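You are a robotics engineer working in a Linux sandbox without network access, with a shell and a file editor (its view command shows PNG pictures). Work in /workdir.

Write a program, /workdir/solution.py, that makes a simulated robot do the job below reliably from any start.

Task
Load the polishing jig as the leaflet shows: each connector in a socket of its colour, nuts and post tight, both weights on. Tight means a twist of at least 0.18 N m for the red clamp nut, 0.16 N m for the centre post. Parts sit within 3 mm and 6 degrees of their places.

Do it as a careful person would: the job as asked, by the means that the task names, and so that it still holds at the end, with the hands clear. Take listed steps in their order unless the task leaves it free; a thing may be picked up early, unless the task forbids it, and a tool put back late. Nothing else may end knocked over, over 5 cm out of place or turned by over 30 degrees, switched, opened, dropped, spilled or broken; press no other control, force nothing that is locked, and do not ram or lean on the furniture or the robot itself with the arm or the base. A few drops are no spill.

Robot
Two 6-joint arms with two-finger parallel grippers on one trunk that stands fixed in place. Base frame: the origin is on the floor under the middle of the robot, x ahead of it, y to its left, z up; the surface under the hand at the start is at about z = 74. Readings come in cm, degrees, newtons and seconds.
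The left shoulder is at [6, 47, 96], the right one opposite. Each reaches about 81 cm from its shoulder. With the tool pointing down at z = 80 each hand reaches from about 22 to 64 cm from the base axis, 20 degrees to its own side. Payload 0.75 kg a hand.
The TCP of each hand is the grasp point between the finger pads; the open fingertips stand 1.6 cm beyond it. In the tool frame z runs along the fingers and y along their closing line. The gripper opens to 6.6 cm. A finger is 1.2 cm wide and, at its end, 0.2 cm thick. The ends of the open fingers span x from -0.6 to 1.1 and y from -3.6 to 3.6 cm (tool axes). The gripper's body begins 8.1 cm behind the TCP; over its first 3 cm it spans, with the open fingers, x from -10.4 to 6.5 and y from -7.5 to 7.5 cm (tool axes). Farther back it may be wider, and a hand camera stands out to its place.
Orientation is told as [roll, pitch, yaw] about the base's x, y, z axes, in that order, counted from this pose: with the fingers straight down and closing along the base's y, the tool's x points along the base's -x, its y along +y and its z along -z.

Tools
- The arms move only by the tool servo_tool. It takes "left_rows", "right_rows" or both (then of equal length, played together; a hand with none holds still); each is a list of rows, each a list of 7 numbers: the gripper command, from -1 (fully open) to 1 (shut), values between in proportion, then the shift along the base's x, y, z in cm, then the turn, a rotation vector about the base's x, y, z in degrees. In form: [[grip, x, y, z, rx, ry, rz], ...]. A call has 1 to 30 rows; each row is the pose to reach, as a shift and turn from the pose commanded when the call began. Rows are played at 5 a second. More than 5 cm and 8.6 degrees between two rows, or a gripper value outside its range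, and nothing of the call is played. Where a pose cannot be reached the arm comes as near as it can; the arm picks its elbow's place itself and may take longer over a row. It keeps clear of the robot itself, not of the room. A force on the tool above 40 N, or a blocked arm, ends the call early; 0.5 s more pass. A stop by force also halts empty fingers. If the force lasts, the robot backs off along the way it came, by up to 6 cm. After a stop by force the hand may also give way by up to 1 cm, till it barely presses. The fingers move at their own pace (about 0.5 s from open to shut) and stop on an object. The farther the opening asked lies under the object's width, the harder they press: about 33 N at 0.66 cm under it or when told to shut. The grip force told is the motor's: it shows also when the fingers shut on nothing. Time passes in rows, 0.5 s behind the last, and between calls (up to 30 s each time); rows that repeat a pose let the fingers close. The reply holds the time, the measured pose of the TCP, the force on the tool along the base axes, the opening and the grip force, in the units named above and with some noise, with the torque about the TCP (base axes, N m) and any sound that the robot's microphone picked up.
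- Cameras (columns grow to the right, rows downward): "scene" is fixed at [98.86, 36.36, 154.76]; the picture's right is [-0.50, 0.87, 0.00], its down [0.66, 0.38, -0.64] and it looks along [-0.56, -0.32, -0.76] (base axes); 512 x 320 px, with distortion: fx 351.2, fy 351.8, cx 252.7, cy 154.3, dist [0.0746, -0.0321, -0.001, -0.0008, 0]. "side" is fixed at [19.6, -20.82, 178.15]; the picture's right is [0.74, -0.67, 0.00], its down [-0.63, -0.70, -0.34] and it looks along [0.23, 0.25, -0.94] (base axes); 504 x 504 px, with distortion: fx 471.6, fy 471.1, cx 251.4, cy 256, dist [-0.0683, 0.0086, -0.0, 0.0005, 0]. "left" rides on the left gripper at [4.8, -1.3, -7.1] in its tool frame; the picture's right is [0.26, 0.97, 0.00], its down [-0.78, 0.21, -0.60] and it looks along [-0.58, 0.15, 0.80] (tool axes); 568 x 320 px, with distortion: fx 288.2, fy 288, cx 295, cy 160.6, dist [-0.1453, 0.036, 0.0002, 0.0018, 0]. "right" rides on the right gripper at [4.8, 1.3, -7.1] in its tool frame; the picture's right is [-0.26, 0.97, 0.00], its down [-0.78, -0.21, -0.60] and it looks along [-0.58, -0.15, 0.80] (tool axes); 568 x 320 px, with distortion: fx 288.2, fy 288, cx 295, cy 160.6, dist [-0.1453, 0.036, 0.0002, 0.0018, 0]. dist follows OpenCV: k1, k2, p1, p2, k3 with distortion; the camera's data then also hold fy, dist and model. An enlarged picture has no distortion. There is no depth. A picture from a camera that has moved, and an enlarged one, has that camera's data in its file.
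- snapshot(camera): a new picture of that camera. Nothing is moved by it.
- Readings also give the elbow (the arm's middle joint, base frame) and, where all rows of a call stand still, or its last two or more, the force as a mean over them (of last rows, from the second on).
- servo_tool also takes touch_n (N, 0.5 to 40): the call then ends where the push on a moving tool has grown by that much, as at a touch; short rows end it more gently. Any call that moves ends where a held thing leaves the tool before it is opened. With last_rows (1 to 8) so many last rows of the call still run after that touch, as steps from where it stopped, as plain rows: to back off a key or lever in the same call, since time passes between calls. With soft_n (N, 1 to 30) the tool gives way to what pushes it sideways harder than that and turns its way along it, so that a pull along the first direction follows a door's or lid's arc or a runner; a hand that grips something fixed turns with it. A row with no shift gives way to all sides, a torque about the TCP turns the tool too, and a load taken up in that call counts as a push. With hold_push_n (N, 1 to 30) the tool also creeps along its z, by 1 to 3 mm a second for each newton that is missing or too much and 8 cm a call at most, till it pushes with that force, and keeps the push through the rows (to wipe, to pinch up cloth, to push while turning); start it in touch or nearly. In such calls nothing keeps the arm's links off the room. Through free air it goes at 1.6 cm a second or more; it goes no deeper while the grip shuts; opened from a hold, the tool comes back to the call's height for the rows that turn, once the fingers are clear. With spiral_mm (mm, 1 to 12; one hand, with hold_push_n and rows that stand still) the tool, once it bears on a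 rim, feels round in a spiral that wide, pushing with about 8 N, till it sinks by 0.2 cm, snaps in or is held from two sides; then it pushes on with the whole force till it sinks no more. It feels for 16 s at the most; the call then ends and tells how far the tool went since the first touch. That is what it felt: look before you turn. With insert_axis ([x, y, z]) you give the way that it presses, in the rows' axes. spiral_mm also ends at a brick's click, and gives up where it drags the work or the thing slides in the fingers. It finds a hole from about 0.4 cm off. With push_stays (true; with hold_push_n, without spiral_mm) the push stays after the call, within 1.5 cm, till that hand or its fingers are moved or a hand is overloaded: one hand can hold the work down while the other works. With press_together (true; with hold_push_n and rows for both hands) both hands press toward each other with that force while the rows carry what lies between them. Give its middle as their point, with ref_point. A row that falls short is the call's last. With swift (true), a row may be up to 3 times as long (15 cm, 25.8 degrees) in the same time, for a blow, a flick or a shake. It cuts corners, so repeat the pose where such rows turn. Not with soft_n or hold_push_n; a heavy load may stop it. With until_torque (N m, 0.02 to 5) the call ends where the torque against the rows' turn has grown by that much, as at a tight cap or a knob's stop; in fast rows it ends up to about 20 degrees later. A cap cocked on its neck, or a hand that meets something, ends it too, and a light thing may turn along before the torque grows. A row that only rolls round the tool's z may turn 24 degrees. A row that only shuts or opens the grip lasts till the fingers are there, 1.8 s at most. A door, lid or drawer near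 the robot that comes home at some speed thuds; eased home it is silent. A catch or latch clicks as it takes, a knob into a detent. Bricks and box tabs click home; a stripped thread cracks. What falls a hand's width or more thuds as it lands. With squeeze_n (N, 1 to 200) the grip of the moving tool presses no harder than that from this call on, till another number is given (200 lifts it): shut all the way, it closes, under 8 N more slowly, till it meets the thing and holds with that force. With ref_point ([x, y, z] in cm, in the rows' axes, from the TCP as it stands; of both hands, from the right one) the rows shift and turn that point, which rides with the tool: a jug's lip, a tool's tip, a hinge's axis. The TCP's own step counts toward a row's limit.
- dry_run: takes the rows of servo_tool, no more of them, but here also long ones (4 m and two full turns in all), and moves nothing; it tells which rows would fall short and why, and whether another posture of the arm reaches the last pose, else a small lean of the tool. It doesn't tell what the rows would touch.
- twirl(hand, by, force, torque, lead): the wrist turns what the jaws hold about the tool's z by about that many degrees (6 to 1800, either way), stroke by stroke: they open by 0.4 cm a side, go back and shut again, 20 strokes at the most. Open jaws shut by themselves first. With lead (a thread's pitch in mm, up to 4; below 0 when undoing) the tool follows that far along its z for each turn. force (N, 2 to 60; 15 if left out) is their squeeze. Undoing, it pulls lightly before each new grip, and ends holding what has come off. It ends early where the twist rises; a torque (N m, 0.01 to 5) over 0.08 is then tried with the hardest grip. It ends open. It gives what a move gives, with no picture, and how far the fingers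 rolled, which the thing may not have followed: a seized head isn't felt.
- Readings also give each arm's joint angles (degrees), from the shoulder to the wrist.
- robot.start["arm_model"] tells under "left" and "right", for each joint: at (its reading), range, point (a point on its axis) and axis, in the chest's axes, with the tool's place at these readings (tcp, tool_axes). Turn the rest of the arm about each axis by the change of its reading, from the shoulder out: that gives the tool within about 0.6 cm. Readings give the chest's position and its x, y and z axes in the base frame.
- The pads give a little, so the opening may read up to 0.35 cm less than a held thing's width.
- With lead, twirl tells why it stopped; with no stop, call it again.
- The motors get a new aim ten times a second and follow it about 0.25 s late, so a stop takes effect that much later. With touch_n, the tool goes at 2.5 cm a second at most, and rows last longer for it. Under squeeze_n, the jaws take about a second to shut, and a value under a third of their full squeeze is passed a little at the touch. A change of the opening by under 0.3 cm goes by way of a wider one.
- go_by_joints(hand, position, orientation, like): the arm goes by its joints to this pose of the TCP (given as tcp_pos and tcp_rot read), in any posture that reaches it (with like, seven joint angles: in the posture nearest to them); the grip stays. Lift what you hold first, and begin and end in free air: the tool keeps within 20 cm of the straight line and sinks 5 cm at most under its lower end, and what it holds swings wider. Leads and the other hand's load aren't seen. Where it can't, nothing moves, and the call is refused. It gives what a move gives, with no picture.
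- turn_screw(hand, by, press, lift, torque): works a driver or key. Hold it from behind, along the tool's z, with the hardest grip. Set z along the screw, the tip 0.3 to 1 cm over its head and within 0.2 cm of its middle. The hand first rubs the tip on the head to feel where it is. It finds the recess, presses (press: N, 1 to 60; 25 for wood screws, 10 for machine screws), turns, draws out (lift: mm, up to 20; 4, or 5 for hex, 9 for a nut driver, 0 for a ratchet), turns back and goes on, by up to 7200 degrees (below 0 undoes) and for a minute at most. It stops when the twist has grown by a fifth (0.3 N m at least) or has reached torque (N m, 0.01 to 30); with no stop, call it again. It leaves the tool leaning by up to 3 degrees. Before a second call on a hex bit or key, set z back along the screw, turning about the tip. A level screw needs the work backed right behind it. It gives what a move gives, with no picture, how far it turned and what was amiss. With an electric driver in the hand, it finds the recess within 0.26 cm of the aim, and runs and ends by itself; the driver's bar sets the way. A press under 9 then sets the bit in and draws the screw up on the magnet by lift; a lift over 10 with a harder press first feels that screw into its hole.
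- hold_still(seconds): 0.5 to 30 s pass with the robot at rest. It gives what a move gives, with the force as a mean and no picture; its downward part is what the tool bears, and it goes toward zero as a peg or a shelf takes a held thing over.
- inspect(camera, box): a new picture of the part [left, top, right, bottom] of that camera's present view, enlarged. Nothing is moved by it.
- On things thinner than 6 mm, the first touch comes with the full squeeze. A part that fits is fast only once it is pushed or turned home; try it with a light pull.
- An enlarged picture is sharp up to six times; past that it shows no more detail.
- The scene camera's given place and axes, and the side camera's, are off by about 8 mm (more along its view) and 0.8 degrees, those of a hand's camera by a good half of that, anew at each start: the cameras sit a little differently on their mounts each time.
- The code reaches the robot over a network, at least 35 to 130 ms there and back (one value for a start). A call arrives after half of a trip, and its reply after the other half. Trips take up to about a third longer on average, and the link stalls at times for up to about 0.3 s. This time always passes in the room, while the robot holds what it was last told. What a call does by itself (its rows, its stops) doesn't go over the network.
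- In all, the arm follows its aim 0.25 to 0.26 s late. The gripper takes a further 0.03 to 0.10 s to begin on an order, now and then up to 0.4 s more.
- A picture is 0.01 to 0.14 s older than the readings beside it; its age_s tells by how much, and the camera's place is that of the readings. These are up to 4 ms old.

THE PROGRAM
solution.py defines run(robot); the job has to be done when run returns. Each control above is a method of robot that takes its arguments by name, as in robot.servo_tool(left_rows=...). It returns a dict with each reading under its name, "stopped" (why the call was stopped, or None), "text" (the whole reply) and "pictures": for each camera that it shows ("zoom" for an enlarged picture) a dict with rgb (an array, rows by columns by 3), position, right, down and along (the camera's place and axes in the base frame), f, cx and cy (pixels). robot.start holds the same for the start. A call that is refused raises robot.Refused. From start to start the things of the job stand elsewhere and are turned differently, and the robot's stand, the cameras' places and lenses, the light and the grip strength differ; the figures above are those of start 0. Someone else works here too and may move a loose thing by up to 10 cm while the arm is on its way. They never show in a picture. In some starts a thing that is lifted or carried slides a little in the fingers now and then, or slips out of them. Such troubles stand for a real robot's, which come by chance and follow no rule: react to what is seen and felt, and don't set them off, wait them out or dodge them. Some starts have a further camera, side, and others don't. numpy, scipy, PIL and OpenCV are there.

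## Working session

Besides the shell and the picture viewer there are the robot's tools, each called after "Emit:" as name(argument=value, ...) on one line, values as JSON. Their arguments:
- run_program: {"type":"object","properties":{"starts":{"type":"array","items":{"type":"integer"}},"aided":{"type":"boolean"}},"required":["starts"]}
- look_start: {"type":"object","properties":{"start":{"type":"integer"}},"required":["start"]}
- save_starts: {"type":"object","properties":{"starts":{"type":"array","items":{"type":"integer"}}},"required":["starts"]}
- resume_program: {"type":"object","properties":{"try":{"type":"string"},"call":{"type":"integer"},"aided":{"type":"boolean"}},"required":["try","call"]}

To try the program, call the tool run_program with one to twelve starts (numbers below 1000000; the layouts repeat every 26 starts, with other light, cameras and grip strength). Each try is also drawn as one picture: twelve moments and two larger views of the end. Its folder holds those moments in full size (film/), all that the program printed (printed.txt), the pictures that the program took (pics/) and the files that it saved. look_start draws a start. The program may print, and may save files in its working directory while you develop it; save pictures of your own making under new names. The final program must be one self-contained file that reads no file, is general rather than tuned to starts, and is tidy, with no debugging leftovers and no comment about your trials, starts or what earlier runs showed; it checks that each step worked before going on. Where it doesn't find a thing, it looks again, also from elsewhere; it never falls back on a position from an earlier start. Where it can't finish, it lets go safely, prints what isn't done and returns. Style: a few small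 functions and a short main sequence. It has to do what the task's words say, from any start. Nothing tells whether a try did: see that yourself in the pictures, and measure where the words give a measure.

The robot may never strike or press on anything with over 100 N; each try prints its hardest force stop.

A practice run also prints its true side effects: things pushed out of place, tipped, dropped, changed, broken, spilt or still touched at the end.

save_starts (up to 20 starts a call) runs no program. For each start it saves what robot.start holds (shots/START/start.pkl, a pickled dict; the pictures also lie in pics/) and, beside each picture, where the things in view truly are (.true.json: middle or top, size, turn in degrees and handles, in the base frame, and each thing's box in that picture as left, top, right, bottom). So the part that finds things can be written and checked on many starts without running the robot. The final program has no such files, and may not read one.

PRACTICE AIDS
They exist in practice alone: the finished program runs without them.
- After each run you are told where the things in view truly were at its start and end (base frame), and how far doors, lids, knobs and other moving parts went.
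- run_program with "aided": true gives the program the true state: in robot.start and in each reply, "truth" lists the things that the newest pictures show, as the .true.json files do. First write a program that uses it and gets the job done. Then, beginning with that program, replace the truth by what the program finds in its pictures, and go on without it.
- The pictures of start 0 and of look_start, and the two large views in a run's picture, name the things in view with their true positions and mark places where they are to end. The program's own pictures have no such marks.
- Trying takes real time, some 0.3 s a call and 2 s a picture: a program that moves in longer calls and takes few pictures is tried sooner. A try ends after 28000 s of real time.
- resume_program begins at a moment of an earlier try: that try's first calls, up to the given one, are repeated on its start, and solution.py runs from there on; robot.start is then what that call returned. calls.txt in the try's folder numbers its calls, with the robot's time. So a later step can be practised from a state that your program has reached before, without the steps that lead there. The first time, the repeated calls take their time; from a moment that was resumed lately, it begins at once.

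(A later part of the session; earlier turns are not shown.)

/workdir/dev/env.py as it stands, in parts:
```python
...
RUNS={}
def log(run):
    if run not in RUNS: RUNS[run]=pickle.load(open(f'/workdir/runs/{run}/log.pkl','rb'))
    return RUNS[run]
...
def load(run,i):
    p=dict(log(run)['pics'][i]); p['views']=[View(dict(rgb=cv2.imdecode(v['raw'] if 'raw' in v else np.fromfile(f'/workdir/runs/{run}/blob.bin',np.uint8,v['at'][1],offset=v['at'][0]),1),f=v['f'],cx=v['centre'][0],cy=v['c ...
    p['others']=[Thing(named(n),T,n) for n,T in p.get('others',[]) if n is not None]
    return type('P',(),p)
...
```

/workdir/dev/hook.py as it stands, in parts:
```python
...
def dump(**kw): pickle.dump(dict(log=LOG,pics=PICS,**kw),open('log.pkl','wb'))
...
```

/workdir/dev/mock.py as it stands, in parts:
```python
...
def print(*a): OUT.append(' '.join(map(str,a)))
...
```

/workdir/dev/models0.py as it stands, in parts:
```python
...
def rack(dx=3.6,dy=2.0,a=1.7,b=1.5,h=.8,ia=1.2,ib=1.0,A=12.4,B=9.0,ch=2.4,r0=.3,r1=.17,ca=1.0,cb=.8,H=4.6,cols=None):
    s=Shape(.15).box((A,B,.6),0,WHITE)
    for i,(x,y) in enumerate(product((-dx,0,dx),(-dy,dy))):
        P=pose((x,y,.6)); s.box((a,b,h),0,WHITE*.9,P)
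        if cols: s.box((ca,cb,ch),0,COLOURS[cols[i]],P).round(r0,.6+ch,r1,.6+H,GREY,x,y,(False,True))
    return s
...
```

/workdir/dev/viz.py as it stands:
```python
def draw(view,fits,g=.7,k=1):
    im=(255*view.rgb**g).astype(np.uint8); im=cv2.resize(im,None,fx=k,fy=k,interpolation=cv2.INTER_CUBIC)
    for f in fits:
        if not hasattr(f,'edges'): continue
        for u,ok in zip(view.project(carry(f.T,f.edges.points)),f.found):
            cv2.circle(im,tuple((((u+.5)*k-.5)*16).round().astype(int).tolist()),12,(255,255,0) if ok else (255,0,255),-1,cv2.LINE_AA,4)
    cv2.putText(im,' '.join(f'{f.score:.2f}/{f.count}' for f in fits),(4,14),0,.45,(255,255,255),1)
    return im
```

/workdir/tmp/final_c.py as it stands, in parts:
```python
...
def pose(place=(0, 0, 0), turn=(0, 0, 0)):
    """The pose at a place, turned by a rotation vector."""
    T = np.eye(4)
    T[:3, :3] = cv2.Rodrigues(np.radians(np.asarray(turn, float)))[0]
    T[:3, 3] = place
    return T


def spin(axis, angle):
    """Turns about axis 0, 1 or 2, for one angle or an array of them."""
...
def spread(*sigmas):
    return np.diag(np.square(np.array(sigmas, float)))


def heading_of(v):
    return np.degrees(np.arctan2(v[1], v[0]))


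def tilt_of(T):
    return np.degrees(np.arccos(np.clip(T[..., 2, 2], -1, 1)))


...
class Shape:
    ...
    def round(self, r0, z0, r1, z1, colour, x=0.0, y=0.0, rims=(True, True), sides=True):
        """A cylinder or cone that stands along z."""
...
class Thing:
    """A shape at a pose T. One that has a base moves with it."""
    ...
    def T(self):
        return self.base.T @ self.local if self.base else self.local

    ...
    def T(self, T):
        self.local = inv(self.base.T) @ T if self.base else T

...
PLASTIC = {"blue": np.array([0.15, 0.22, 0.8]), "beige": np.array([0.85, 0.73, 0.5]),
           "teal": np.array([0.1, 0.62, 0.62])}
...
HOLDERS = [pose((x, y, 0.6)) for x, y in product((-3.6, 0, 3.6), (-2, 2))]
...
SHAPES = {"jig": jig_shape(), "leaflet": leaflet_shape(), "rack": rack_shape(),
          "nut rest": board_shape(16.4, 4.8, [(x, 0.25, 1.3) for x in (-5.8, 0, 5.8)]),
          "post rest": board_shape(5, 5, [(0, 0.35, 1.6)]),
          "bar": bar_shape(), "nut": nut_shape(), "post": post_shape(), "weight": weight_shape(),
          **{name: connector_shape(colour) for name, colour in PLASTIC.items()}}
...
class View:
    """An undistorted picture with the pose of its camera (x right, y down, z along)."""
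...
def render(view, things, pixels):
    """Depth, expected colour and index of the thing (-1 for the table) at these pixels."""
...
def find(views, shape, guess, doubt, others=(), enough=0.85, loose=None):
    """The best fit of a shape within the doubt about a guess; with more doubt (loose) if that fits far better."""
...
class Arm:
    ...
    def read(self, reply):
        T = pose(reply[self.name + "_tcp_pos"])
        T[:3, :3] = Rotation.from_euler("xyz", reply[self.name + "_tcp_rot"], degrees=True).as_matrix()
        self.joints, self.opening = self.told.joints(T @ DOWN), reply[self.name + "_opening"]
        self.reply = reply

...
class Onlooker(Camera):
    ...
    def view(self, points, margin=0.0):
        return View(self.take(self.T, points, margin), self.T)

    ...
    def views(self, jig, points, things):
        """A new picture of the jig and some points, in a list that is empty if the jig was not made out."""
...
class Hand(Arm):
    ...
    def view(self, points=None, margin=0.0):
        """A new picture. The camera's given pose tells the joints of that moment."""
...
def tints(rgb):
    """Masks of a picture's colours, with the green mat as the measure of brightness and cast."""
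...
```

```bash
cd /workdir; cat src/c_vision.py; cat dev/hook.py | head -90; ls runs/*/log.pkl | tail -20; cat runs/037_start149/pics/411_zoom.json
```

```text
# ---------------------------------------------------------------- pictures

SHADE = 0.5


class View:
    """An undistorted picture with the pose of its camera (x right, y down, z along)."""

    def __init__(self, picture, T=None):
        self.rgb = picture["rgb"].astype(np.float32) / 255
        self.f, self.centre = picture["f"], np.array([picture["cx"], picture["cy"]])
        self.size = np.array(self.rgb.shape[1::-1])
        self.T = camera_pose(picture) if T is None else T
        self.blurs = {}

    def project(self, points):
        local = carry(inv(self.T), points)
        return self.centre + self.f * local[..., :2] / np.maximum(local[..., 2:], 0.1)

    def rays(self, pixels):
        flat = (np.asarray(pixels, float) - self.centre) / self.f
        return np.concatenate([flat, np.ones_like(flat[..., :1])], axis=-1) @ self.T[:3, :3].T

    def on_level(self, pixels, z):
        rays = self.rays(pixels)
        return self.T[:3, 3] + rays * ((z - self.T[2, 3]) / np.minimum(rays[..., 2:], -1e-3))

    def holds(self, pixels, margin=3):
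        return ((pixels > margin) & (pixels < self.size - 1 - margin)).all(axis=-1)

    def colours(self, pixels, blur):
        """Colours at a two-dimensional array of pixels."""
        if blur not in self.blurs:
            self.blurs[blur] = cv2.GaussianBlur(self.rgb, (0, 0), blur)
        return cv2.remap(self.blurs[blur], pixels.astype(np.float32), None, cv2.INTER_LINEAR,
                         borderMode=cv2.BORDER_REPLICATE)


def camera_pose(picture):
    T = pose(picture["position"])
    T[:3, :3] = Rotation.from_matrix(np.c_[picture["right"], picture["down"], picture["along"]]).as_matrix()
    return T


def render(view, things, pixels):
    """Depth, expected colour and index of the thing (-1 for the table) at these pixels."""
    rays, eye = view.rays(pixels), view.T[:3, 3]
    depth, colour, which = np.full(len(rays), np.inf), np.tile(GREEN, (len(rays), 1)), np.full(len(rays), -1)
    for index, thing in enumerate(things):
        shape, T = thing.shape, thing.T
        middle, radius = carry(T, (shape.low + shape.high) / 2), norm(shape.high - shape.low) / 2
        near = np.flatnonzero(norm(np.cross(unit(rays), middle - eye)) < radius)
        if len(near):
            far, plane = shape.cast(carry(inv(T), eye), rays[near] @ T[:3, :3])
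            front = far < depth[near]
            near, plane = near[front], plane[front]
            light = 0.55 + 0.45 * np.clip(shape.planes[plane, :3] @ T[2, :3], -0.4, 1)
            depth[near], colour[near], which[near] = far[front], shape.colours[plane] * light[:, None], index
    return depth, colour, which


class Edges:
    """The edge points of a shape at T that a view should show, and the step in colour expected across each."""

    def __init__(self, view, shape, T, others, most=500):
        found = shape.contour(carry(inv(T), view.T[:3, 3]))
        world = carry(T, found[:, :3])
        pixels = view.project(world)
        tangent = view.project(world + 0.01 * found[:, 3:6] @ T[:3, :3].T) - pixels
        depth = carry(inv(view.T), world)[:, 2]
        keep = np.flatnonzero(view.holds(pixels) & (depth > 2) & (norm(tangent) * depth / view.f > 0.002))
        if len(keep) > 3 * most:
            keep = keep[np.linspace(0, len(keep) - 1, 3 * most).astype(int)]
        bodies = [Thing(shape, T), *others]
        keep = keep[render(view, bodies, pixels[keep])[0] > depth[keep] - 0.08]
        normal = unit(tangent[keep]) @ [[0, 1], [-1, 0]]
        reach = np.maximum(1.5, 0.05 * view.f / depth[keep])[:, None]
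        sides = [render(view, bodies, pixels[keep] + side * reach * normal) for side in (-1, 1)]
        step = sides[1][1] - sides[0][1]
        drawn = found[keep, 6] > 0
        good = (drawn | ~(norm(step) < 0.04)) & np.all([(s[2] < 1) | (s[0] > depth[keep]) for s in sides], axis=0)
        self.blind = (drawn | np.isnan(step[:, 0]))[good]
        before, after = (np.nan_to_num(side[1][good]) for side in sides)
        self.steps = np.stack([unit(after - before), 0.85 * unit(after - SHADE * before),
                               0.85 * unit(SHADE * after - before)], axis=-1).astype(np.float32)
        self.outward = ((sides[0][2] == 0) * 1.0 - (sides[1][2] == 0))[good]
        self.view, self.ray = view, T[:3, 3] - view.T[:3, 3]
        self.pixels, self.normal = pixels[keep[good]], normal[good]
        self.moves = self.jacobian(world[keep[good]], T[:3, 3])

    def jacobian(self, points, origin):
        """How far each point moves in the picture (right, down) for a small step of the pose."""
        local, axes = carry(inv(self.view.T), points), self.view.T[:3, :3].T
        by_shift = (axes[:2] - (local[:, :2] / local[:, 2:])[:, :, None] * axes[2]) * (self.view.f / local[:, 2:, None])
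        return np.concatenate([by_shift, np.radians(np.cross((points - origin)[:, None], by_shift))], axis=2)

    def match(self, steps, some=slice(None)):
        """How well steps in colour (point, sample, channel) agree with the expected ones."""
        size = np.sqrt(np.einsum("psc,psc->ps", steps, steps)) + 1e-6
        along = np.maximum((steps @ self.steps[some]).max(axis=-1), 0)
        return np.where(self.blind[some, None], 0.7 * size, along * along / size)

    def seek(self, reach):
        """Find, so many pixels along each point's normal at most, the likeliest edge: its offset and strength."""
        stride = max(reach / 10, 0.5)
        offsets = np.arange(-12, 13) * stride
        line = self.pixels[:, None] + offsets[:, None] * self.normal[:, None]
        aside = 1.2 * (self.normal @ [[0, 1], [-1, 0]])[:, None]
        colours = sum(self.view.colours(line + k * aside, max(0.7, round(stride * 0.7, 1))) for k in (-1, 0, 1)) / 3
        score = self.match(colours[:, 4:] - colours[:, :-4])
        peak = (score[:, 1:-1] >= score[:, :-2]) & (score[:, 1:-1] >= score[:, 2:])
        best = (peak * np.sqrt(score[:, 1:-1]) * np.exp(-0.7 * (offsets[3:-3] / reach) ** 2)).argmax(axis=1)
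        a, b, c = (score[np.arange(len(score)), best + k] for k in range(3))
        shift = np.clip(0.5 * (a - c) / np.minimum(a - 2 * b + c, -1e-6), -0.5, 0.5)
        self.reach, self.offset, self.strength = reach, offsets[best + 3] + shift * stride, b * peak.any(axis=1)
        self.slopes = np.einsum("pi,pik->pk", self.normal, self.moves)

    def vote(self, step, width):
        """The normal equations of the edges that agree with a step, allowing that blur swells or shrinks an outline."""
        trust = np.clip(self.strength / 0.08 - 0.2, 0, 1) * min(1, 60 / len(self.offset)) / (0.15 + self.reach / 8) ** 2
        weight = trust / (1 + ((self.offset - self.slopes @ step) / (width * max(self.reach, 2.5))) ** 2) ** 2
        columns = np.c_[self.slopes, self.offset, self.outward]
        sums = columns.T * weight @ columns
        sums -= np.outer(sums[7], sums[7]) / (sums[7, 7] + 4)
        return sums[:6, :6], sums[:6, 6]

    def found(self, step):
        """Which points lie on an edge after a step."""
        close = max(1.2, 0.03 * self.view.f / norm(self.ray))
        return (np.abs(self.offset - self.slopes @ step) < close) & (self.strength > 0.025)


class Fit:
    """A shape's pose T as some views show it, the doubt that is left, and the share of its edges found (score)."""

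    def __init__(self, views, shape, guess, doubt, others=(), start=None, reaches=(12, 8, 5, 3, 2)):
        self.T, self.score, self.count = guess if start is None else start, 0.0, 0
        prior = inv(doubt + 1e-8 * np.eye(6))
        for reach in reaches:
            seen = [Edges(view, shape, self.T, others) for view in views]
            seen = [edges for edges in seen if len(edges.pixels) >= 12]
            if not seen:
                self.score = 0.0
                return
            scales = np.array([edges.view.f / norm(edges.ray) for edges in seen])
            for edges, scale in zip(seen, scales / scales.max()):
                edges.seek(max(2, reach * scale))
            step, pull = np.zeros(6), prior @ gap(guess, self.T)
            for width in (1, 0.7, 0.5, 0.35, 0.3, 0.3):
                info, push = map(sum, zip(*(edges.vote(step, width) for edges in seen)))
                step = np.linalg.solve(info + prior, push + pull)
            found = np.concatenate([edges.found(step) for edges in seen])
            self.T, self.doubt = nudge(self.T, step), inv(info + prior)
            self.count, self.score = len(found), found.mean()


def search(view, shape, guess, doubt, others=(), keep=3):
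    """Poses within the doubt about a guess at which the picture looks most like the shape."""
    edges = Edges(view, shape, guess, others, 200)
    if len(edges.pixels) < 12:
        return []
    some = np.linspace(0, len(edges.pixels) - 1, 110).astype(int)
    root = np.linalg.cholesky(doubt + 1e-8 * np.eye(6))
    pixels, moves, normal = edges.pixels[some], edges.moves[some] @ root, edges.normal[some, None]
    _, sizes, axes = np.linalg.svd(moves.reshape(-1, 6) / np.sqrt(len(some)), full_matrices=False)
    rng = np.random.default_rng(0)
    tries = np.r_[np.zeros((1, 6)), rng.normal(size=(2500, 6))]
    for width in np.clip(sizes[0] / 4, 2, min(12, max(2, np.ptp(pixels, axis=0).min() / 6))) * np.array([1, .7, .5]):
        at = pixels[:, None] + (moves @ tries.T).transpose(0, 2, 1)
        sides = [view.colours(at + k * max(width, 1.5) * normal, round(max(width * 0.6, 0.7), 1)) for k in (-1, 1)]
        score = np.sqrt(np.minimum(edges.match(sides[1] - sides[0], some), 0.4)).mean(axis=0)
        best = tries[np.argsort(0.002 * (tries ** 2).sum(axis=1) - score)[:40]]
        scatter = rng.normal(size=(1200, 6)) * np.minimum(0.7 * width / (sizes + 1e-6), 0.6)
        tries = np.r_[best, np.repeat(best, 30, axis=0) + scatter @ axes]
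    chosen = []
    for one in best:
        if all(norm((one - other) @ axes.T * sizes) > 6 for other in chosen):
            chosen.append(one)
    return [nudge(guess, root @ one) for one in chosen[:keep]]


def find(views, shape, guess, doubt, others=(), enough=0.85, loose=None):
    """The best fit of a shape within the doubt about a guess; with more doubt (loose) if that fits far better."""
    best = Fit(views, shape, guess, doubt, others)
    for view in views:
        for start in search(view, shape, guess, doubt, others) if best.score < enough else ():
            fit = Fit(views, shape, guess, doubt, others, start, (8, 5, 3, 2))
            if fit.score * np.sqrt(fit.count) > best.score * np.sqrt(best.count):
                best = fit
    if loose is not None and best.score < 0.78:
        wide = find(views, shape, guess, doubt + loose, others)
        if wide.score > best.score + 0.1:
            return wide
    return best

import pickle,time,os
np.set_printoptions(precision=2, suppress=True, linewidth=200)
LOG=[];PICS=[]
_print=print; _TR=open('trace.txt','w',buffering=1)
def print(*a):
    _print(*a,file=_TR)
    if str(a[0]).startswith(('Trouble','Stopped','The jig','cpu')): _print(f'c{len(LOG)}',*a)
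class Spy:
    def __init__(s,r): s.r=r; s.start=r.start; s.Refused=r.Refused; s.n=0
    def __getattr__(s,k):
        f=getattr(s.r,k)
        def g(**kw):
            o=f(**kw); s.n+=1
            LOG.append(dict(call=k,kw=kw,o={a:b for a,b in o.items() if a not in('pictures','truth')},truth=pickle.dumps(o.get('truth')) if k=='inspect' else None))
            return o
        return g
def dump(**kw): pickle.dump(dict(log=LOG,pics=PICS,**kw),open('log.pkl','wb'))
def drawn(view,shape,T,others,label):
    im=(255*view.rgb**.8).astype(np.uint8); e=Edges(view,shape,T,others)
    if len(e.pixels)>2:
        e.seek(2)
        for u,ok in zip(e.pixels,e.found(np.zeros(6))):
            cv2.circle(im,tuple((u*16).round().astype(int).tolist()),10,(255,255,0) if ok else (255,0,255),-1,cv2.LINE_AA,4)
    cv2.putText(im,label,(4,14),0,.5,(255,255,255),1); return im
_BLOB=open('blob.bin','wb')
def keep(v):
    b=cv2.imencode('.png',(v.rgb*255).round().astype(np.uint8))[1].tobytes(); at=_BLOB.tell(); _BLOB.write(b); _BLOB.flush()
    return dict(at=(at,len(b)),T=v.T,f=v.f,centre=v.centre)
def note(views,shape,guess,doubt,others,f):
    raw=keep
    PICS.append(dict(views=[raw(v) for v in views],guess=guess,doubt=doubt,shape=name_of(shape),others=[(name_of(t.shape),t.T) for t in others],fit=f.T,score=f.score,count=f.count,log=len(LOG)))
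    print(f'    #{len(PICS)-1} c{len(LOG)} {name_of(shape)}{"*"*len(views)} {f.score:.2f}/{f.count}',gap(f.T,guess))
_find=find; DEPTH=[0]
def find(views,shape,guess,doubt,others=(),*a,**k):
    DEPTH[0]+=1; f=_find(views,shape,guess,doubt,others,*a,**k); DEPTH[0]-=1
    if not DEPTH[0]: note(views,shape,guess,doubt,others,f)
    return f
_Fit=Fit
def Fit(views,shape,guess,doubt,others=(),*a,**k):
    f=_Fit(views,shape,guess,doubt,others,*a,**k)
    if not DEPTH[0]: note(views,shape,guess,doubt,others,f)
    return f
def snap(v,**k):
    PICS.append(dict(views=[keep(v)],log=len(LOG),**k))

def name_of(shape):
    for k,v in {**SHAPES,'stand':STAND.shape}.items():
        if v is shape: return k
    if len(shape.firsts)==4 and shape.low[2]<-20: return 'palm%d'%(1 if shape.skin[shape.skin[:,0]>6,1].mean()>0 else -1)
    return round(2*np.abs(shape.skin[np.abs(shape.skin[:,2]-TIP[2])<.02,1]).min(),2) if (np.abs(shape.skin[:,2]-TIP[2])<.02).any() else None

_ov=Overview.__init__
def _ovi(s,eye,*a):
    _ov(s,eye,*a); h=isinstance(eye,Hand); snap(s.view,shape='overview',**(dict(tool=eye.tool,opening=eye.opening,side=eye.side) if h else {})); print(f'  #{len(PICS)-1} overview',eye.name,eye.tool[:3,3] if h else '')
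Overview.__init__=_ovi
runs/031_start55/log.pkl
runs/031_start60/log.pkl
runs/031_start9/log.pkl
runs/033_start103/log.pkl
runs/033_start110/log.pkl
runs/033_start111/log.pkl
runs/033_start113/log.pkl
runs/033_start114/log.pkl
runs/033_start116/log.pkl
runs/033_start117/log.pkl
runs/033_start118/log.pkl
runs/033_start119/log.pkl
runs/033_start120/log.pkl
runs/034_start103/log.pkl
runs/034_start114/log.pkl
runs/034_start118/log.pkl
runs/034_start119/log.pkl
runs/034_start120/log.pkl
runs/034_start20/log.pkl
runs/036_start145/log.pkl
{"position": [40.5, 32.09, 92.86], "right": [0.9478, 0.3129, -0.0617], "down": [0.2711, -0.6881, 0.6731], "along": [0.1681, -0.6547, -0.737], "f": 481.0, "cx": 208.1, "cy": 293.9, "age_s": 0.037}
```

```bash
cd /workdir; sed -n 1,208p src/a_geo.py; sed -n 355,386p runs/037_start149/calls.txt; ls runs/037_start149/film
```

```text
"""Loads the polishing jig: connectors, clamp bars, nuts, centre post, ring weights.

Lengths are in cm, angles in degrees; poses are 4 x 4 matrices in the base frame.
"""
from collections import Counter, namedtuple
from contextlib import suppress
from functools import cache
from itertools import product

import cv2
import numpy as np
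from scipy.spatial import ConvexHull, cKDTree
from scipy.spatial.transform import Rotation

TABLE = 74.0
UP = np.array([0.0, 0.0, 1.0])


# ---------------------------------------------------------------- poses

def pose(place=(0, 0, 0), turn=(0, 0, 0)):
    """The pose at a place, turned by a rotation vector."""
    T = np.eye(4)
    T[:3, :3] = cv2.Rodrigues(np.radians(np.asarray(turn, float)))[0]
    T[:3, 3] = place
    return T


def spin(axis, angle):
    """Turns about axis 0, 1 or 2, for one angle or an array of them."""
    a = np.radians(angle)
    i, j = (axis + 1) % 3, (axis + 2) % 3
    T = np.broadcast_to(np.eye(4), np.shape(a) + (4, 4)).copy()
    T[..., i, i] = T[..., j, j] = np.cos(a)
    T[..., j, i], T[..., i, j] = np.sin(a), -np.sin(a)
    return T


def inv(T):
    return np.linalg.inv(T)


def norm(v):
    return np.linalg.norm(v, axis=-1)


def unit(v):
    return v / (norm(v)[..., None] + 1e-12)


def carry(T, points):
    """Points as one pose or an array of poses puts them."""
    points = np.asarray(points, float)
    return points @ np.swapaxes(T[..., :3, :3], -1, -2) + (T[..., None, :3, 3] if T.ndim > 2 else T[:3, 3])


def raised(T, height):
    return pose(UP * height) @ T


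def nudge(T, step):
    """T shifted by step[:3] and turned about its own origin by step[3:], both along the base's axes."""
    out = pose(turn=step[3:]) @ T
    out[:3, 3] = T[:3, 3] + step[:3]
    return out


def gap(A, B):
    """The step that nudges B into A."""
    turn = Rotation.from_matrix(A[..., :3, :3] @ np.swapaxes(B[..., :3, :3], -1, -2)).as_rotvec(degrees=True)
    return np.concatenate([A[..., :3, 3] - B[..., :3, 3], turn], axis=-1)


def lever(arm):
    """Maps a small step about one point to the same step about a point that far from it."""
    M = np.eye(6)
    M[:3, 3:] = np.radians(np.cross(np.eye(3), arm).T)
    return M


def spread(*sigmas):
    return np.diag(np.square(np.array(sigmas, float)))


def heading_of(v):
    return np.degrees(np.arctan2(v[1], v[0]))


def tilt_of(T):
    return np.degrees(np.arccos(np.clip(T[..., 2, 2], -1, 1)))


# ---------------------------------------------------------------- shapes

class Shape:
    """Convex solids with colours, and points along the edges that a camera can find."""

    def __init__(self, pitch=0.12):
        self.pitch = pitch
        self.planes, self.firsts, self.colours = np.zeros((0, 4)), [], np.zeros((0, 3))
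        self.edges, self.rounds, self.skin = np.zeros((0, 7)), [], np.zeros((0, 3))

    def along(self, a, b, pitch):
        count = int(np.ceil(norm(b - a) / pitch))
        return a + np.outer((np.arange(count) + 0.5) / count, b - a)

    def outline(self, corners, drawn=False):
        """Edges through the corners; drawn ones lie flat on a face, as the rims of holes do."""
        corners = np.asarray(corners, float)
        for a, b in zip(corners, corners[1:]):
            points = self.along(a, b, self.pitch)
            self.edges = np.r_[self.edges, np.c_[points, np.tile(np.r_[unit(b - a), drawn], (len(points), 1))]]
        return self

    def circle(self, x, y, z, radius, drawn=False):
        a = np.linspace(0, 2 * np.pi, max(int(2 * np.pi * radius / self.pitch), 16), endpoint=False)
        c, s, o = np.cos(a), np.sin(a), np.zeros(len(a))
        self.edges = np.r_[self.edges, np.c_[x + radius * c, y + radius * s, z + o, -s, c, o, o + drawn]]
        return self

    def solid(self, corners, colour, edged=True):
        corners = np.asarray(corners, float)
        hull = ConvexHull(corners)
        planes = hull.equations[np.unique(hull.equations.round(4) + 0.0, axis=0, return_index=True)[1]]
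        self.firsts.append(len(self.planes))
        self.planes = np.r_[self.planes, planes]
        self.colours = np.r_[self.colours, np.tile(colour, (len(planes), 1))]
        for i, k in product(range(len(hull.simplices)), range(3)):
            j = hull.neighbors[i, k]
            bend = hull.equations[i, :3] @ hull.equations[j, :3]
            if i < j and bend < 0.99:
                a, b = corners[np.delete(hull.simplices[i], k)]
                self.skin = np.r_[self.skin, [a, b], self.along(a, b, max(0.4, 2 * self.pitch))]
                if edged:
                    self.outline([a, b])
        self.skin = np.unique(self.skin.round(2), axis=0)
        self.low, self.high = self.skin.min(axis=0), self.skin.max(axis=0)
        return self

    def box(self, size, z0, colour, at=np.eye(4), edged=True):
        x, y, z = size
        return self.solid(carry(at, list(product((-x / 2, x / 2), (-y / 2, y / 2), (z0, z0 + z)))), colour, edged)

    def round(self, r0, z0, r1, z1, colour, x=0.0, y=0.0, rims=(True, True), sides=True):
        """A cylinder or cone that stands along z."""
        a = np.linspace(0, 2 * np.pi, 12 if max(r0, r1) < 0.7 else 20, endpoint=False)
        ends = ((r0, z0), (r1, z1))
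        self.solid([(x + r * np.cos(t), y + r * np.sin(t), z) for r, z in ends for t in a], colour, False)
        for (r, z), rim in zip(ends, rims):
            if rim:
                self.circle(x, y, z, r)
        if sides:
            self.rounds.append((x, y, r0, z0, r1, z1))
        return self

    def contour(self, eye):
        """Edge points (place, direction, drawn) as seen from eye, with the flanks of round parts."""
        found = [self.edges]
        for x, y, r0, z0, r1, z1 in self.rounds:
            far = np.hypot(eye[0] - x, eye[1] - y)
            radius = r0 + (r1 - r0) * (eye[2] - z0) / (z1 - z0)
            if far > abs(radius) * 1.1:
                for side in (-1, 1):
                    t = np.arctan2(eye[1] - y, eye[0] - x) + side * np.arccos(radius / far)
                    a, b = (np.array([x + r * np.cos(t), y + r * np.sin(t), z]) for r, z in ((r0, z0), (r1, z1)))
                    points = self.along(a, b, self.pitch)
                    found.append(np.c_[points, np.tile(np.r_[unit(b - a), 0], (len(points), 1))])
        return np.concatenate(found)

    def cast(self, eye, rays):
        """For each ray from eye: how far along it the shape is met (inf for never), and on which plane."""
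        slope = (rays @ self.planes[:, :3].T).astype(np.float32)
        slope[slope == 0] = 1e-9
        t = -(self.planes @ np.r_[eye, 1]).astype(np.float32) / slope
        entering = np.where(slope < 0, t, -np.inf)
        enter = np.maximum.reduceat(entering, self.firsts, axis=1)
        leave = np.minimum.reduceat(np.where(slope > 0, t, np.inf), self.firsts, axis=1)
        depth = np.where((enter < leave) & (enter > 0), enter, np.inf).min(axis=1)
        return depth, (entering == depth[:, None]).argmax(axis=1)

    def clearance(self, points):
        """How far each point lies outside the shape, at least (negative inside)."""
        outside = np.maximum(self.low - points, points - self.high)
        outside = np.maximum(np.maximum(outside[..., 0], outside[..., 1]), outside[..., 2])
        near = outside < 2
        beyond = points[near] @ self.planes[:, :3].T + self.planes[:, 3]
        outside[near] = np.maximum(np.maximum.reduceat(beyond, self.firsts, axis=1).min(axis=1), outside[near])
        return outside


class Thing:
    """A shape at a pose T. One that has a base moves with it."""

    def __init__(self, shape, T, kind=None, base=None):
        self.shape, self.kind, self.base, self.cleared = shape, kind, base, False
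        self.T = T

    @property
    def T(self):
        return self.base.T @ self.local if self.base else self.local

    @T.setter
    def T(self, T):
        self.local = inv(self.base.T) @ T if self.base else T

    def rest_on(self, base):
        T, self.base = self.T, base
        self.T = T
355 511.6 s servo_tool
356 513.8 s servo_tool
357 515.7 s servo_tool
358 521.5 s servo_tool
359 525.3 s servo_tool
360 529.8 s servo_tool
361 529.9 s inspect
362 530.1 s inspect
363 532.0 s servo_tool
364 537.0 s servo_tool
365 540.8 s servo_tool
366 543.8 s servo_tool
367 543.8 s inspect
368 544.0 s inspect
369 545.8 s servo_tool
370 547.0 s servo_tool
371 547.0 s inspect
372 547.2 s inspect
373 548.9 s servo_tool
374 550.9 s servo_tool
375 551.0 s inspect
376 551.1 s inspect
377 553.2 s servo_tool
378 553.3 s inspect
379 555.2 s servo_tool
380 556.4 s servo_tool
381 557.6 s servo_tool
382 559.7 s servo_tool
383 561.1 s servo_tool
384 561.2 s inspect
385 561.4 s inspect
386 563.5 s servo_tool
00_0s.png
01_29s.png
02_65s.png
03_89s.png
04_132s.png
05_175s.png
06_248s.png
07_307s.png
08_432s.png
09_532s.png
10_693s.png
11_745s.png
```

```bash
cd /workdir; cat > tmp/stand1.py <<'EOF'
exec(open('/workdir/dev/env.py').read())
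import json
R='/workdir/runs/037_start149/pics/'
def V(i):
    j=json.load(open(R+f'{i:03d}_zoom.json')); j['rgb']=cv2.imread(R+f'{i:03d}_zoom.png')[...,::-1]; return View(j)
ids=sorted(int(os.path.basename(p).split('_')[0]) for p in glob.glob(R+'*_zoom.png'))
print([i for i in ids if i>=380])
for i in ids:
    if i>=380:
        v=V(i); print(i,v.T[:3,3],v.T[:3,2],round(v.f),v.size)
EOF
python3 tmp/stand1.py | head -70; grep -n "rack\|teal" runs/037_start149/*.txt | head; python3 - <<'EOF'
import pickle,glob
for f in sorted(glob.glob('/workdir/runs/03[34]*/log.pkl'))[:3]:
    L=pickle.load(open(f,'rb'))
    print(f,[(i,p['shape'],round(p.get('score',0),2)) for i,p in enumerate(L['pics']) if p['shape']=='rack'][:6])
EOF
```

```text
[381, 382, 383, 387, 388, 390, 396, 404, 405, 411, 412, 415, 416, 419, 420, 422, 429, 430, 432, 439, 440, 442, 450, 451, 453, 462, 463, 465, 472, 473, 475, 483, 484, 487, 498, 499, 501, 509, 510, 512, 519, 520, 522, 528, 529, 531, 539, 540, 542, 550, 551, 553, 560, 561, 563, 569, 570, 572, 581, 582, 585]
381 [39.58  4.67 92.58] [ 0.7  -0.44 -0.57] 519 [568 319]
382 [110.12   2.84 148.25] [-0.72 -0.03 -0.69] 2475 [512 320]
383 [39.58  4.68 92.59] [ 0.69 -0.44 -0.57] 814 [568 319]
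387 [42.13 38.84 90.  ] [ 0.02 -0.88 -0.47] 561 [568 319]
388 [42.12 38.84 90.  ] [ 0.02 -0.88 -0.47] 908 [568 319]
390 [41.84 36.97 85.88] [ 0.01 -0.89 -0.46] 699 [568 319]
396 [41.55 35.97 86.34] [ 0.01 -0.88 -0.47] 344 [568 319]
404 [40.65 17.49 90.75] [ 0.    0.86 -0.51] 525 [568 319]
405 [40.65 17.48 90.75] [ 0.    0.86 -0.51] 916 [568 319]
411 [40.5  32.09 92.86] [ 0.17 -0.65 -0.74] 481 [568 319]
412 [40.5  32.09 92.86] [ 0.17 -0.65 -0.74] 879 [568 319]
415 [39.56 32.55 92.68] [ 0.15 -0.69 -0.7 ] 519 [568 319]
416 [39.55 32.56 92.68] [ 0.15 -0.69 -0.7 ] 905 [568 319]
419 [39.36 26.09 93.16] [ 0.11 -0.39 -0.91] 456 [568 319]
420 [39.37 26.09 93.16] [ 0.11 -0.39 -0.91] 896 [568 319]
422 [39.81 27.06 88.92] [ 0.11 -0.39 -0.91] 666 [568 319]
429 [39.19 26.06 92.88] [ 0.11 -0.38 -0.92] 451 [568 319]
430 [39.2  26.05 92.89] [ 0.11 -0.38 -0.92] 853 [568 319]
432 [39.58 26.92 88.73] [ 0.12 -0.38 -0.92] 657 [568 319]
439 [39.04 25.9  92.71] [ 0.11 -0.39 -0.92] 457 [568 319]
440 [39.04 25.9  92.72] [ 0.11 -0.39 -0.91] 870 [568 319]
442 [39.76 26.93 88.84] [ 0.12 -0.38 -0.92] 662 [568 319]
450 [39.16 25.44 92.97] [ 0.11 -0.37 -0.92] 460 [568 319]
451 [39.16 25.43 92.98] [ 0.11 -0.37 -0.92] 887 [568 319]
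453 [39.68 26.75 88.78] [ 0.11 -0.38 -0.92] 661 [568 319]
462 [39.27 25.61 92.83] [ 0.11 -0.38 -0.92] 460 [568 319]
463 [39.27 25.61 92.83] [ 0.11 -0.38 -0.92] 888 [568 319]
465 [39.7  26.66 88.7 ] [ 0.11 -0.37 -0.92] 659 [568 319]
472 [39.39 25.46 92.77] [ 0.1  -0.37 -0.92] 457 [568 319]
473 [39.4  25.45 92.78] [ 0.1  -0.37 -0.92] 887 [568 319]
475 [39.63 26.59 88.69] [ 0.12 -0.36 -0.92] 656 [568 319]
483 [39.39 25.35 92.92] [ 0.1  -0.37 -0.92] 461 [568 319]
484 [39.39 25.35 92.93] [ 0.1  -0.37 -0.92] 896 [568 319]
487 [39.73 26.54 88.66] [ 0.12 -0.36 -0.93] 661 [568 319]
498 [39.26 25.29 92.95] [ 0.11 -0.36 -0.93] 458 [568 319]
499 [39.27 25.29 92.96] [ 0.11 -0.36 -0.93] 878 [568 319]
501 [39.83 26.38 88.7 ] [ 0.11 -0.36 -0.93] 655 [568 319]
509 [39.38 25.2  92.86] [ 0.11 -0.35 -0.93] 456 [568 319]
510 [39.38 25.2  92.87] [ 0.11 -0.35 -0.93] 879 [568 319]
512 [39.64 26.48 88.75] [ 0.12 -0.35 -0.93] 657 [568 319]
519 [39.33 25.22 92.59] [ 0.11 -0.35 -0.93] 451 [568 319]
520 [39.33 25.21 92.6 ] [ 0.11 -0.35 -0.93] 871 [568 319]
522 [39.79 26.36 88.61] [ 0.11 -0.34 -0.93] 657 [568 319]
528 [39.27 25.12 92.71] [ 0.11 -0.34 -0.93] 446 [568 319]
529 [39.27 25.11 92.72] [ 0.11 -0.34 -0.93] 853 [568 319]
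531 [39.73 26.23 88.76] [ 0.12 -0.35 -0.93] 659 [568 319]
539 [39.37 25.09 92.66] [ 0.11 -0.34 -0.93] 448 [568 319]
540 [39.37 25.09 92.66] [ 0.11 -0.34 -0.93] 862 [568 319]
542 [39.78 26.22 88.65] [ 0.12 -0.34 -0.93] 656 [568 319]
550 [39.28 24.94 92.72] [ 0.11 -0.34 -0.93] 448 [568 319]
551 [39.28 24.93 92.72] [ 0.11 -0.34 -0.93] 878 [568 319]
553 [39.77 26.16 88.66] [ 0.12 -0.34 -0.93] 656 [568 319]
560 [39.22 24.74 92.71] [ 0.11 -0.34 -0.94] 453 [568 319]
561 [39.23 24.74 92.72] [ 0.11 -0.34 -0.94] 887 [568 319]
563 [39.82 26.08 88.71] [ 0.11 -0.33 -0.94] 662 [568 319]
569 [39.32 24.62 92.58] [ 0.11 -0.32 -0.94] 446 [568 319]
570 [39.32 24.62 92.59] [ 0.11 -0.32 -0.94] 853 [568 319]
572 [39.89 25.8  88.67] [ 0.11 -0.32 -0.94] 656 [568 319]
581 [39.65 24.31 92.81] [ 0.09 -0.32 -0.94] 458 [568 319]
582 [39.65 24.3  92.81] [ 0.09 -0.32 -0.94] 896 [568 319]
585 [40.06 25.61 88.71] [ 0.1  -0.32 -0.94] 660 [568 319]
runs/037_start149/printed.txt:1:Stopped: it did not work in several tries. Not done: a teal connector, the bar on the blue connectors, the bar on the beige connectors, the bar on the teal connectors, the nut at the blue connectors, the nut at the beige connectors, the nut at the teal connectors, the centre post, the lower weight, the upper weight.
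/workdir/runs/033_start103/log.pkl [(26, 'rack', np.float64(0.88)), (28, 'rack', np.float64(0.87)), (94, 'rack', np.float64(0.96)), (97, 'rack', np.float64(0.86)), (110, 'rack', np.float64(0.87)), (113, 'rack', np.float64(0.9))]
/workdir/runs/033_start110/log.pkl [(23, 'rack', np.float64(0.67)), (25, 'rack', np.float64(0.65)), (81, 'rack', np.float64(0.93)), (84, 'rack', np.float64(0.94)), (102, 'rack', np.float64(0.97)), (105, 'rack', np.float64(0.84))]
/workdir/runs/033_start111/log.pkl [(24, 'rack', np.float64(0.72)), (26, 'rack', np.float64(0.9)), (81, 'rack', np.float64(0.91)), (84, 'rack', np.float64(0.94)), (97, 'rack', np.float64(0.94)), (100, 'rack', np.float64(0.87))]
```

```bash
cd /workdir; cat > tmp/stand2.py <<'EOF'
exec(open('/workdir/dev/env.py').read())
import json
R='/workdir/runs/037_start149/pics/'
def V(i):
    j=json.load(open(R+f'{i:03d}_zoom.json')); j['rgb']=cv2.imread(R+f'{i:03d}_zoom.png')[...,::-1]; return View(j)
D=spread(0.08, 0.08, 0.03, 0.5, 0.5, 2)
def test(view,rack,others=()):
    masks, dummies = tints(view.rgb), [Thing(SHAPES["blue"], rack.T @ holder) for holder in HOLDERS]
    pixels = np.dstack(np.meshgrid(*(np.arange(0, n, 2) for n in view.size))).reshape(-1, 2)
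    _, colour, which = render(view, [*dummies, rack, *others], pixels)
    found=[]
    for k, dummy in enumerate(dummies):
        x, y = pixels[(which == k) & ~np.isnan(colour[:, 0])].T
        shares = {name: masks["gold" if name == "beige" else name][y, x].sum() for name in PLASTIC}
        name = max(shares, key=shares.get)
        if shares[name] > 0.2 * len(x) + 5:
            found.append((k,Thing(SHAPES[name],dummy.T,name),shares[name]/len(x)))
    out=[]
    for k,t,s in found:
        f=find([view],t.shape,t.T,D,[rack,*others,*[u for _,u,_ in found if u is not t]])
        out.append((k,t.kind,round(float(s),2),round(float(f.score),2),f.count))
    return out
if __name__=='__main__':
  RK={}
  for i in (387,404,411,415,419,429,581):
    v=V(i)
    best=max((find([v],SHAPES['rack'],pose((x,y,z))@spin(2,a),spread(1,1,1,2,2,5)) for x,y in((43,22),(43,24),(41.5,23),(42,26),(44,25)) for z in (74,) for a in (80,90,100)),key=lambda f:f.score*f.count**.5)
    RK[i]=best.T
    print(i,best.score,best.count,best.T[:3,3],heading_of(best.T[:,0]),tilt_of(best.T),test(v,Thing(SHAPES['rack'],best.T)))
  pickle.dump(RK,open('/workdir/tmp/rk.pkl','wb'))
  S=[]
  for f in sorted(glob.glob('/workdir/runs/03[0-6]*/log.pkl')):
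    run=f.split('/')[-2]; L=log(run)
    r=[i for i,p in enumerate(L['pics']) if p['shape']=='rack' and p['score']>.4 and p['views'][0]['T'][2,3]>104][1:3]
    for i in r:
        p=load(run,i); o=test(p.views[0],Thing(SHAPES['rack'],p.fit),[t for t in p.others if not isinstance(t.kind,str)][:1]); S+=[x[3] for x in o]
        print(run,i,round(p.score,2),[(x[1],x[2],x[3]) for x in o],flush=True)
    RUNS.clear()
  print(np.percentile(S,[0,2,5,10,50]))
EOF
timeout 500 python3 tmp/stand2.py
```

```text
387 0.8031609195402298 696 [44.57 24.66 74.44] 95.78830904696946 1.5221061461299517 [(5, 'teal', 0.8, 0.83, 204)]
404 0.808955223880597 335 [42.4  24.84 74.03] 86.12334507882662 1.4119436836671497 []
411 0.77947932618683 653 [43.73 24.76 74.27] 86.20012841415448 1.2680462830433998 [(3, 'teal', 0.28, 0.43, 184)]
415 0.7624633431085044 682 [43.69 24.75 74.38] 86.21983747597778 1.0243442595376875 [(3, 'teal', 0.25, 0.4, 174)]
419 0.6331738437001595 627 [43.4  24.57 74.03] 85.98788160200215 1.3716726839964255 []
429 0.6757142857142857 700 [43.37 24.57 74.03] 85.99001286232179 1.279344781086222 []
581 0.5726495726495726 585 [43.38 24.56 73.94] 85.98319340377543 1.7220520176967165 [(3, 'teal', 0.23, 0.41, 95)]
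030_start15 25 0.64 [('blue', 0.89, 0.94), ('beige', 0.9, 0.91), ('teal', 0.86, 0.97), ('blue', 0.91, 0.96), ('beige', 0.89, 0.94), ('teal', 0.87, 0.97)]
030_start18 25 0.65 [('blue', 0.92, 0.86), ('beige', 0.87, 0.83), ('teal', 0.91, 0.85), ('blue', 0.94, 0.84), ('beige', 0.89, 0.79), ('teal', 0.89, 0.81)]
030_start18 346 0.73 [('teal', 0.94, 0.82), ('teal', 0.88, 0.78)]
030_start19 25 0.85 [('blue', 0.89, 0.85), ('beige', 0.89, 0.76), ('teal', 0.89, 0.84), ('blue', 0.92, 0.82), ('beige', 0.95, 0.64), ('teal', 0.85, 0.84)]
030_start20 26 0.66 [('blue', 0.89, 0.99), ('beige', 0.89, 0.96), ('teal', 0.84, 0.94), ('blue', 0.88, 0.94), ('beige', 0.9, 0.94), ('teal', 0.86, 0.89)]
030_start20 155 0.84 [('teal', 0.84, 0.85), ('teal', 0.69, 0.39)]
030_start21 25 0.74 [('blue', 0.82, 0.94), ('beige', 0.82, 0.94), ('teal', 0.67, 0.93), ('blue', 0.81, 0.95), ('beige', 0.81, 0.94), ('teal', 0.73, 0.93)]
030_start22 25 0.77 [('blue', 0.87, 0.94), ('beige', 0.92, 0.94), ('teal', 0.83, 0.92), ('blue', 0.85, 0.86), ('beige', 0.9, 0.87), ('teal', 0.84, 0.89)]
030_start24 25 0.72 [('blue', 0.91, 0.96), ('beige', 0.89, 0.93), ('teal', 0.87, 0.97), ('blue', 0.91, 0.97), ('beige', 0.88, 0.98), ('teal', 0.88, 0.97)]
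030_start29 25 0.81 [('blue', 0.81, 0.84), ('beige', 0.8, 0.92), ('teal', 0.72, 0.85), ('blue', 0.82, 0.8), ('beige', 0.86, 0.81), ('teal', 0.8, 0.67)]
030_start33 25 0.75 [('blue', 0.86, 0.89), ('beige', 0.55, 0.81), ('teal', 0.83, 0.88), ('blue', 0.86, 0.81), ('teal', 0.93, 0.7)]
030_start33 30 0.86 [('blue', 0.87, 0.85), ('beige', 0.49, 0.8), ('teal', 0.85, 0.85), ('blue', 0.89, 0.76), ('beige', 0.61, 0.82), ('teal', 0.87, 0.81)]
030_start37 29 0.7 [('blue', 0.92, 0.9), ('beige', 0.89, 0.83), ('teal', 0.96, 0.85), ('blue', 0.9, 0.79), ('beige', 0.91, 0.84), ('teal', 0.91, 0.84)]
030_start43 25 0.69 [('blue', 0.92, 0.85), ('beige', 0.86, 0.79), ('teal', 0.91, 0.86), ('blue', 0.95, 0.85), ('beige', 0.88, 0.91), ('teal', 0.87, 0.84)]
030_start49 26 0.69 [('blue', 0.94, 0.86), ('beige', 0.84, 0.8), ('teal', 0.88, 0.91), ('blue', 0.9, 0.85), ('beige', 0.81, 0.89)]
030_start49 43 0.86 [('blue', 0.88, 0.95), ('beige', 0.87, 0.95), ('teal', 0.81, 0.96), ('blue', 0.87, 0.94), ('beige', 0.85, 0.94), ('teal', 0.86, 0.93)]
031_start18 25 0.68 [('blue', 0.95, 0.86), ('beige', 0.84, 0.82), ('teal', 0.93, 0.82), ('blue', 0.94, 0.85), ('beige', 0.86, 0.85), ('teal', 0.9, 0.8)]
031_start20 26 0.71 [('blue', 0.9, 0.98), ('beige', 0.9, 0.97), ('teal', 0.84, 0.96), ('blue', 0.89, 0.94), ('beige', 0.91, 0.94), ('teal', 0.83, 0.92)]
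031_start21 25 0.75 [('blue', 0.79, 0.91), ('beige', 0.83, 0.93), ('teal', 0.7, 0.95), ('blue', 0.82, 0.95), ('beige', 0.82, 0.94), ('teal', 0.74, 0.94)]
031_start24 25 0.73 [('blue', 0.92, 0.96), ('beige', 0.89, 0.95), ('teal', 0.89, 0.98), ('blue', 0.9, 0.96), ('beige', 0.88, 0.96), ('teal', 0.89, 0.97)]
031_start43 25 0.69 [('blue', 0.92, 0.85), ('beige', 0.86, 0.81), ('teal', 0.9, 0.88), ('blue', 0.94, 0.86), ('beige', 0.88, 0.89), ('teal', 0.88, 0.84)]
031_start55 25 0.91 [('blue', 0.83, 0.91), ('beige', 0.91, 0.92), ('teal', 0.83, 0.82), ('blue', 0.83, 0.85), ('beige', 0.86, 0.79), ('teal', 0.84, 0.79)]
031_start55 217 0.87 [('beige', 0.91, 0.93), ('teal', 0.81, 0.9), ('beige', 0.89, 0.78), ('teal', 0.82, 0.79)]
031_start60 25 0.66 [('blue', 0.92, 0.84), ('beige', 0.84, 0.79), ('teal', 0.87, 0.93), ('blue', 0.92, 0.85), ('beige', 0.81, 0.88), ('teal', 0.86, 0.86)]
031_start9 27 0.81 [('blue', 0.91, 0.85), ('beige', 0.93, 0.71), ('teal', 0.84, 0.86), ('blue', 0.89, 0.85), ('beige', 0.87, 0.89), ('teal', 0.81, 0.86)]
033_start103 28 0.87 [('blue', 0.86, 0.9), ('beige', 0.9, 0.77), ('teal', 0.87, 0.79), ('blue', 0.89, 0.76), ('beige', 0.9, 0.82), ('teal', 0.82, 0.81)]
033_start103 199 0.93 []
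033_start110 25 0.65 [('blue', 0.93, 0.95), ('beige', 0.85, 0.89), ('teal', 0.9, 0.94), ('blue', 0.91, 0.89), ('beige', 0.88, 0.95), ('teal', 0.87, 0.96)]
033_start111 26 0.9 [('blue', 0.86, 0.86), ('beige', 0.78, 0.84), ('teal', 0.82, 0.84), ('blue', 0.86, 0.84), ('beige', 0.86, 0.53), ('teal', 0.88, 0.73)]
033_start113 33 0.8 [('blue', 0.89, 0.77), ('beige', 0.9, 0.64), ('teal', 0.81, 0.86), ('blue', 0.89, 0.84), ('beige', 0.85, 0.85), ('teal', 0.79, 0.9)]
033_start114 28 0.72 [('blue', 0.87, 0.92), ('beige', 0.73, 0.89), ('teal', 0.84, 0.94), ('blue', 0.88, 0.88), ('beige', 0.75, 0.84), ('teal', 0.85, 0.87)]
033_start114 255 0.86 [('teal', 0.83, 0.95), ('beige', 0.9, 0.93), ('teal', 0.85, 0.93)]
033_start116 25 0.76 [('blue', 0.86, 0.89), ('beige', 0.9, 0.86), ('teal', 0.84, 0.9), ('blue', 0.87, 0.87), ('teal', 0.9, 0.82)]
033_start116 48 0.8 [('blue', 0.89, 0.92), ('beige', 0.9, 0.91), ('teal', 0.85, 0.94), ('blue', 0.89, 0.97), ('beige', 0.91, 0.93), ('teal', 0.85, 0.95)]
033_start117 25 0.72 [('blue', 0.89, 0.94), ('beige', 0.86, 0.93), ('teal', 0.81, 0.92), ('blue', 0.85, 0.87), ('beige', 0.87, 0.91), ('teal', 0.84, 0.86)]
033_start118 25 0.72 [('blue', 0.88, 0.85), ('beige', 0.92, 0.77), ('teal', 0.78, 0.85), ('blue', 0.86, 0.76), ('beige', 0.93, 0.88), ('teal', 0.79, 0.88)]
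033_start119 25 0.66 [('blue', 0.91, 0.94), ('beige', 0.84, 0.95), ('teal', 0.84, 0.98), ('blue', 0.89, 0.98), ('beige', 0.84, 0.96), ('teal', 0.87, 0.96)]
033_start120 25 0.73 [('blue', 0.91, 0.97), ('beige', 0.71, 0.96), ('teal', 0.81, 0.94), ('blue', 0.9, 0.97), ('beige', 0.7, 0.89), ('teal', 0.86, 0.89)]
034_start103 28 0.88 [('blue', 0.84, 0.88), ('beige', 0.91, 0.76), ('teal', 0.84, 0.78), ('blue', 0.89, 0.75), ('beige', 0.9, 0.82), ('teal', 0.81, 0.87)]
034_start114 28 0.69 [('blue', 0.88, 0.94), ('beige', 0.7, 0.91), ('teal', 0.83, 0.95), ('blue', 0.88, 0.87), ('beige', 0.73, 0.9), ('teal', 0.85, 0.88)]
034_start118 25 0.79 [('blue', 0.86, 0.88), ('beige', 0.91, 0.74), ('teal', 0.81, 0.85), ('blue', 0.86, 0.84), ('beige', 0.91, 0.87), ('teal', 0.75, 0.87)]
034_start119 25 0.74 [('blue', 0.88, 0.94), ('beige', 0.88, 0.94), ('teal', 0.86, 0.97), ('blue', 0.89, 0.96), ('beige', 0.86, 0.96), ('teal', 0.87, 0.96)]
034_start120 25 0.7 [('blue', 0.9, 0.97), ('beige', 0.76, 0.97), ('teal', 0.8, 0.96), ('blue', 0.88, 0.96), ('beige', 0.73, 0.9), ('teal', 0.85, 0.9)]
034_start20 29 0.74 [('blue', 0.92, 0.98), ('beige', 0.89, 0.97), ('teal', 0.84, 0.97), ('blue', 0.88, 0.95), ('beige', 0.89, 0.93), ('teal', 0.85, 0.92)]
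036_start145 25 0.72 [('blue', 0.9, 0.96), ('beige', 0.86, 0.94), ('teal', 0.86, 0.97), ('blue', 0.88, 0.94), ('beige', 0.85, 0.96), ('teal', 0.86, 0.95)]
[0.39 0.7  0.76 0.79 0.89]
```

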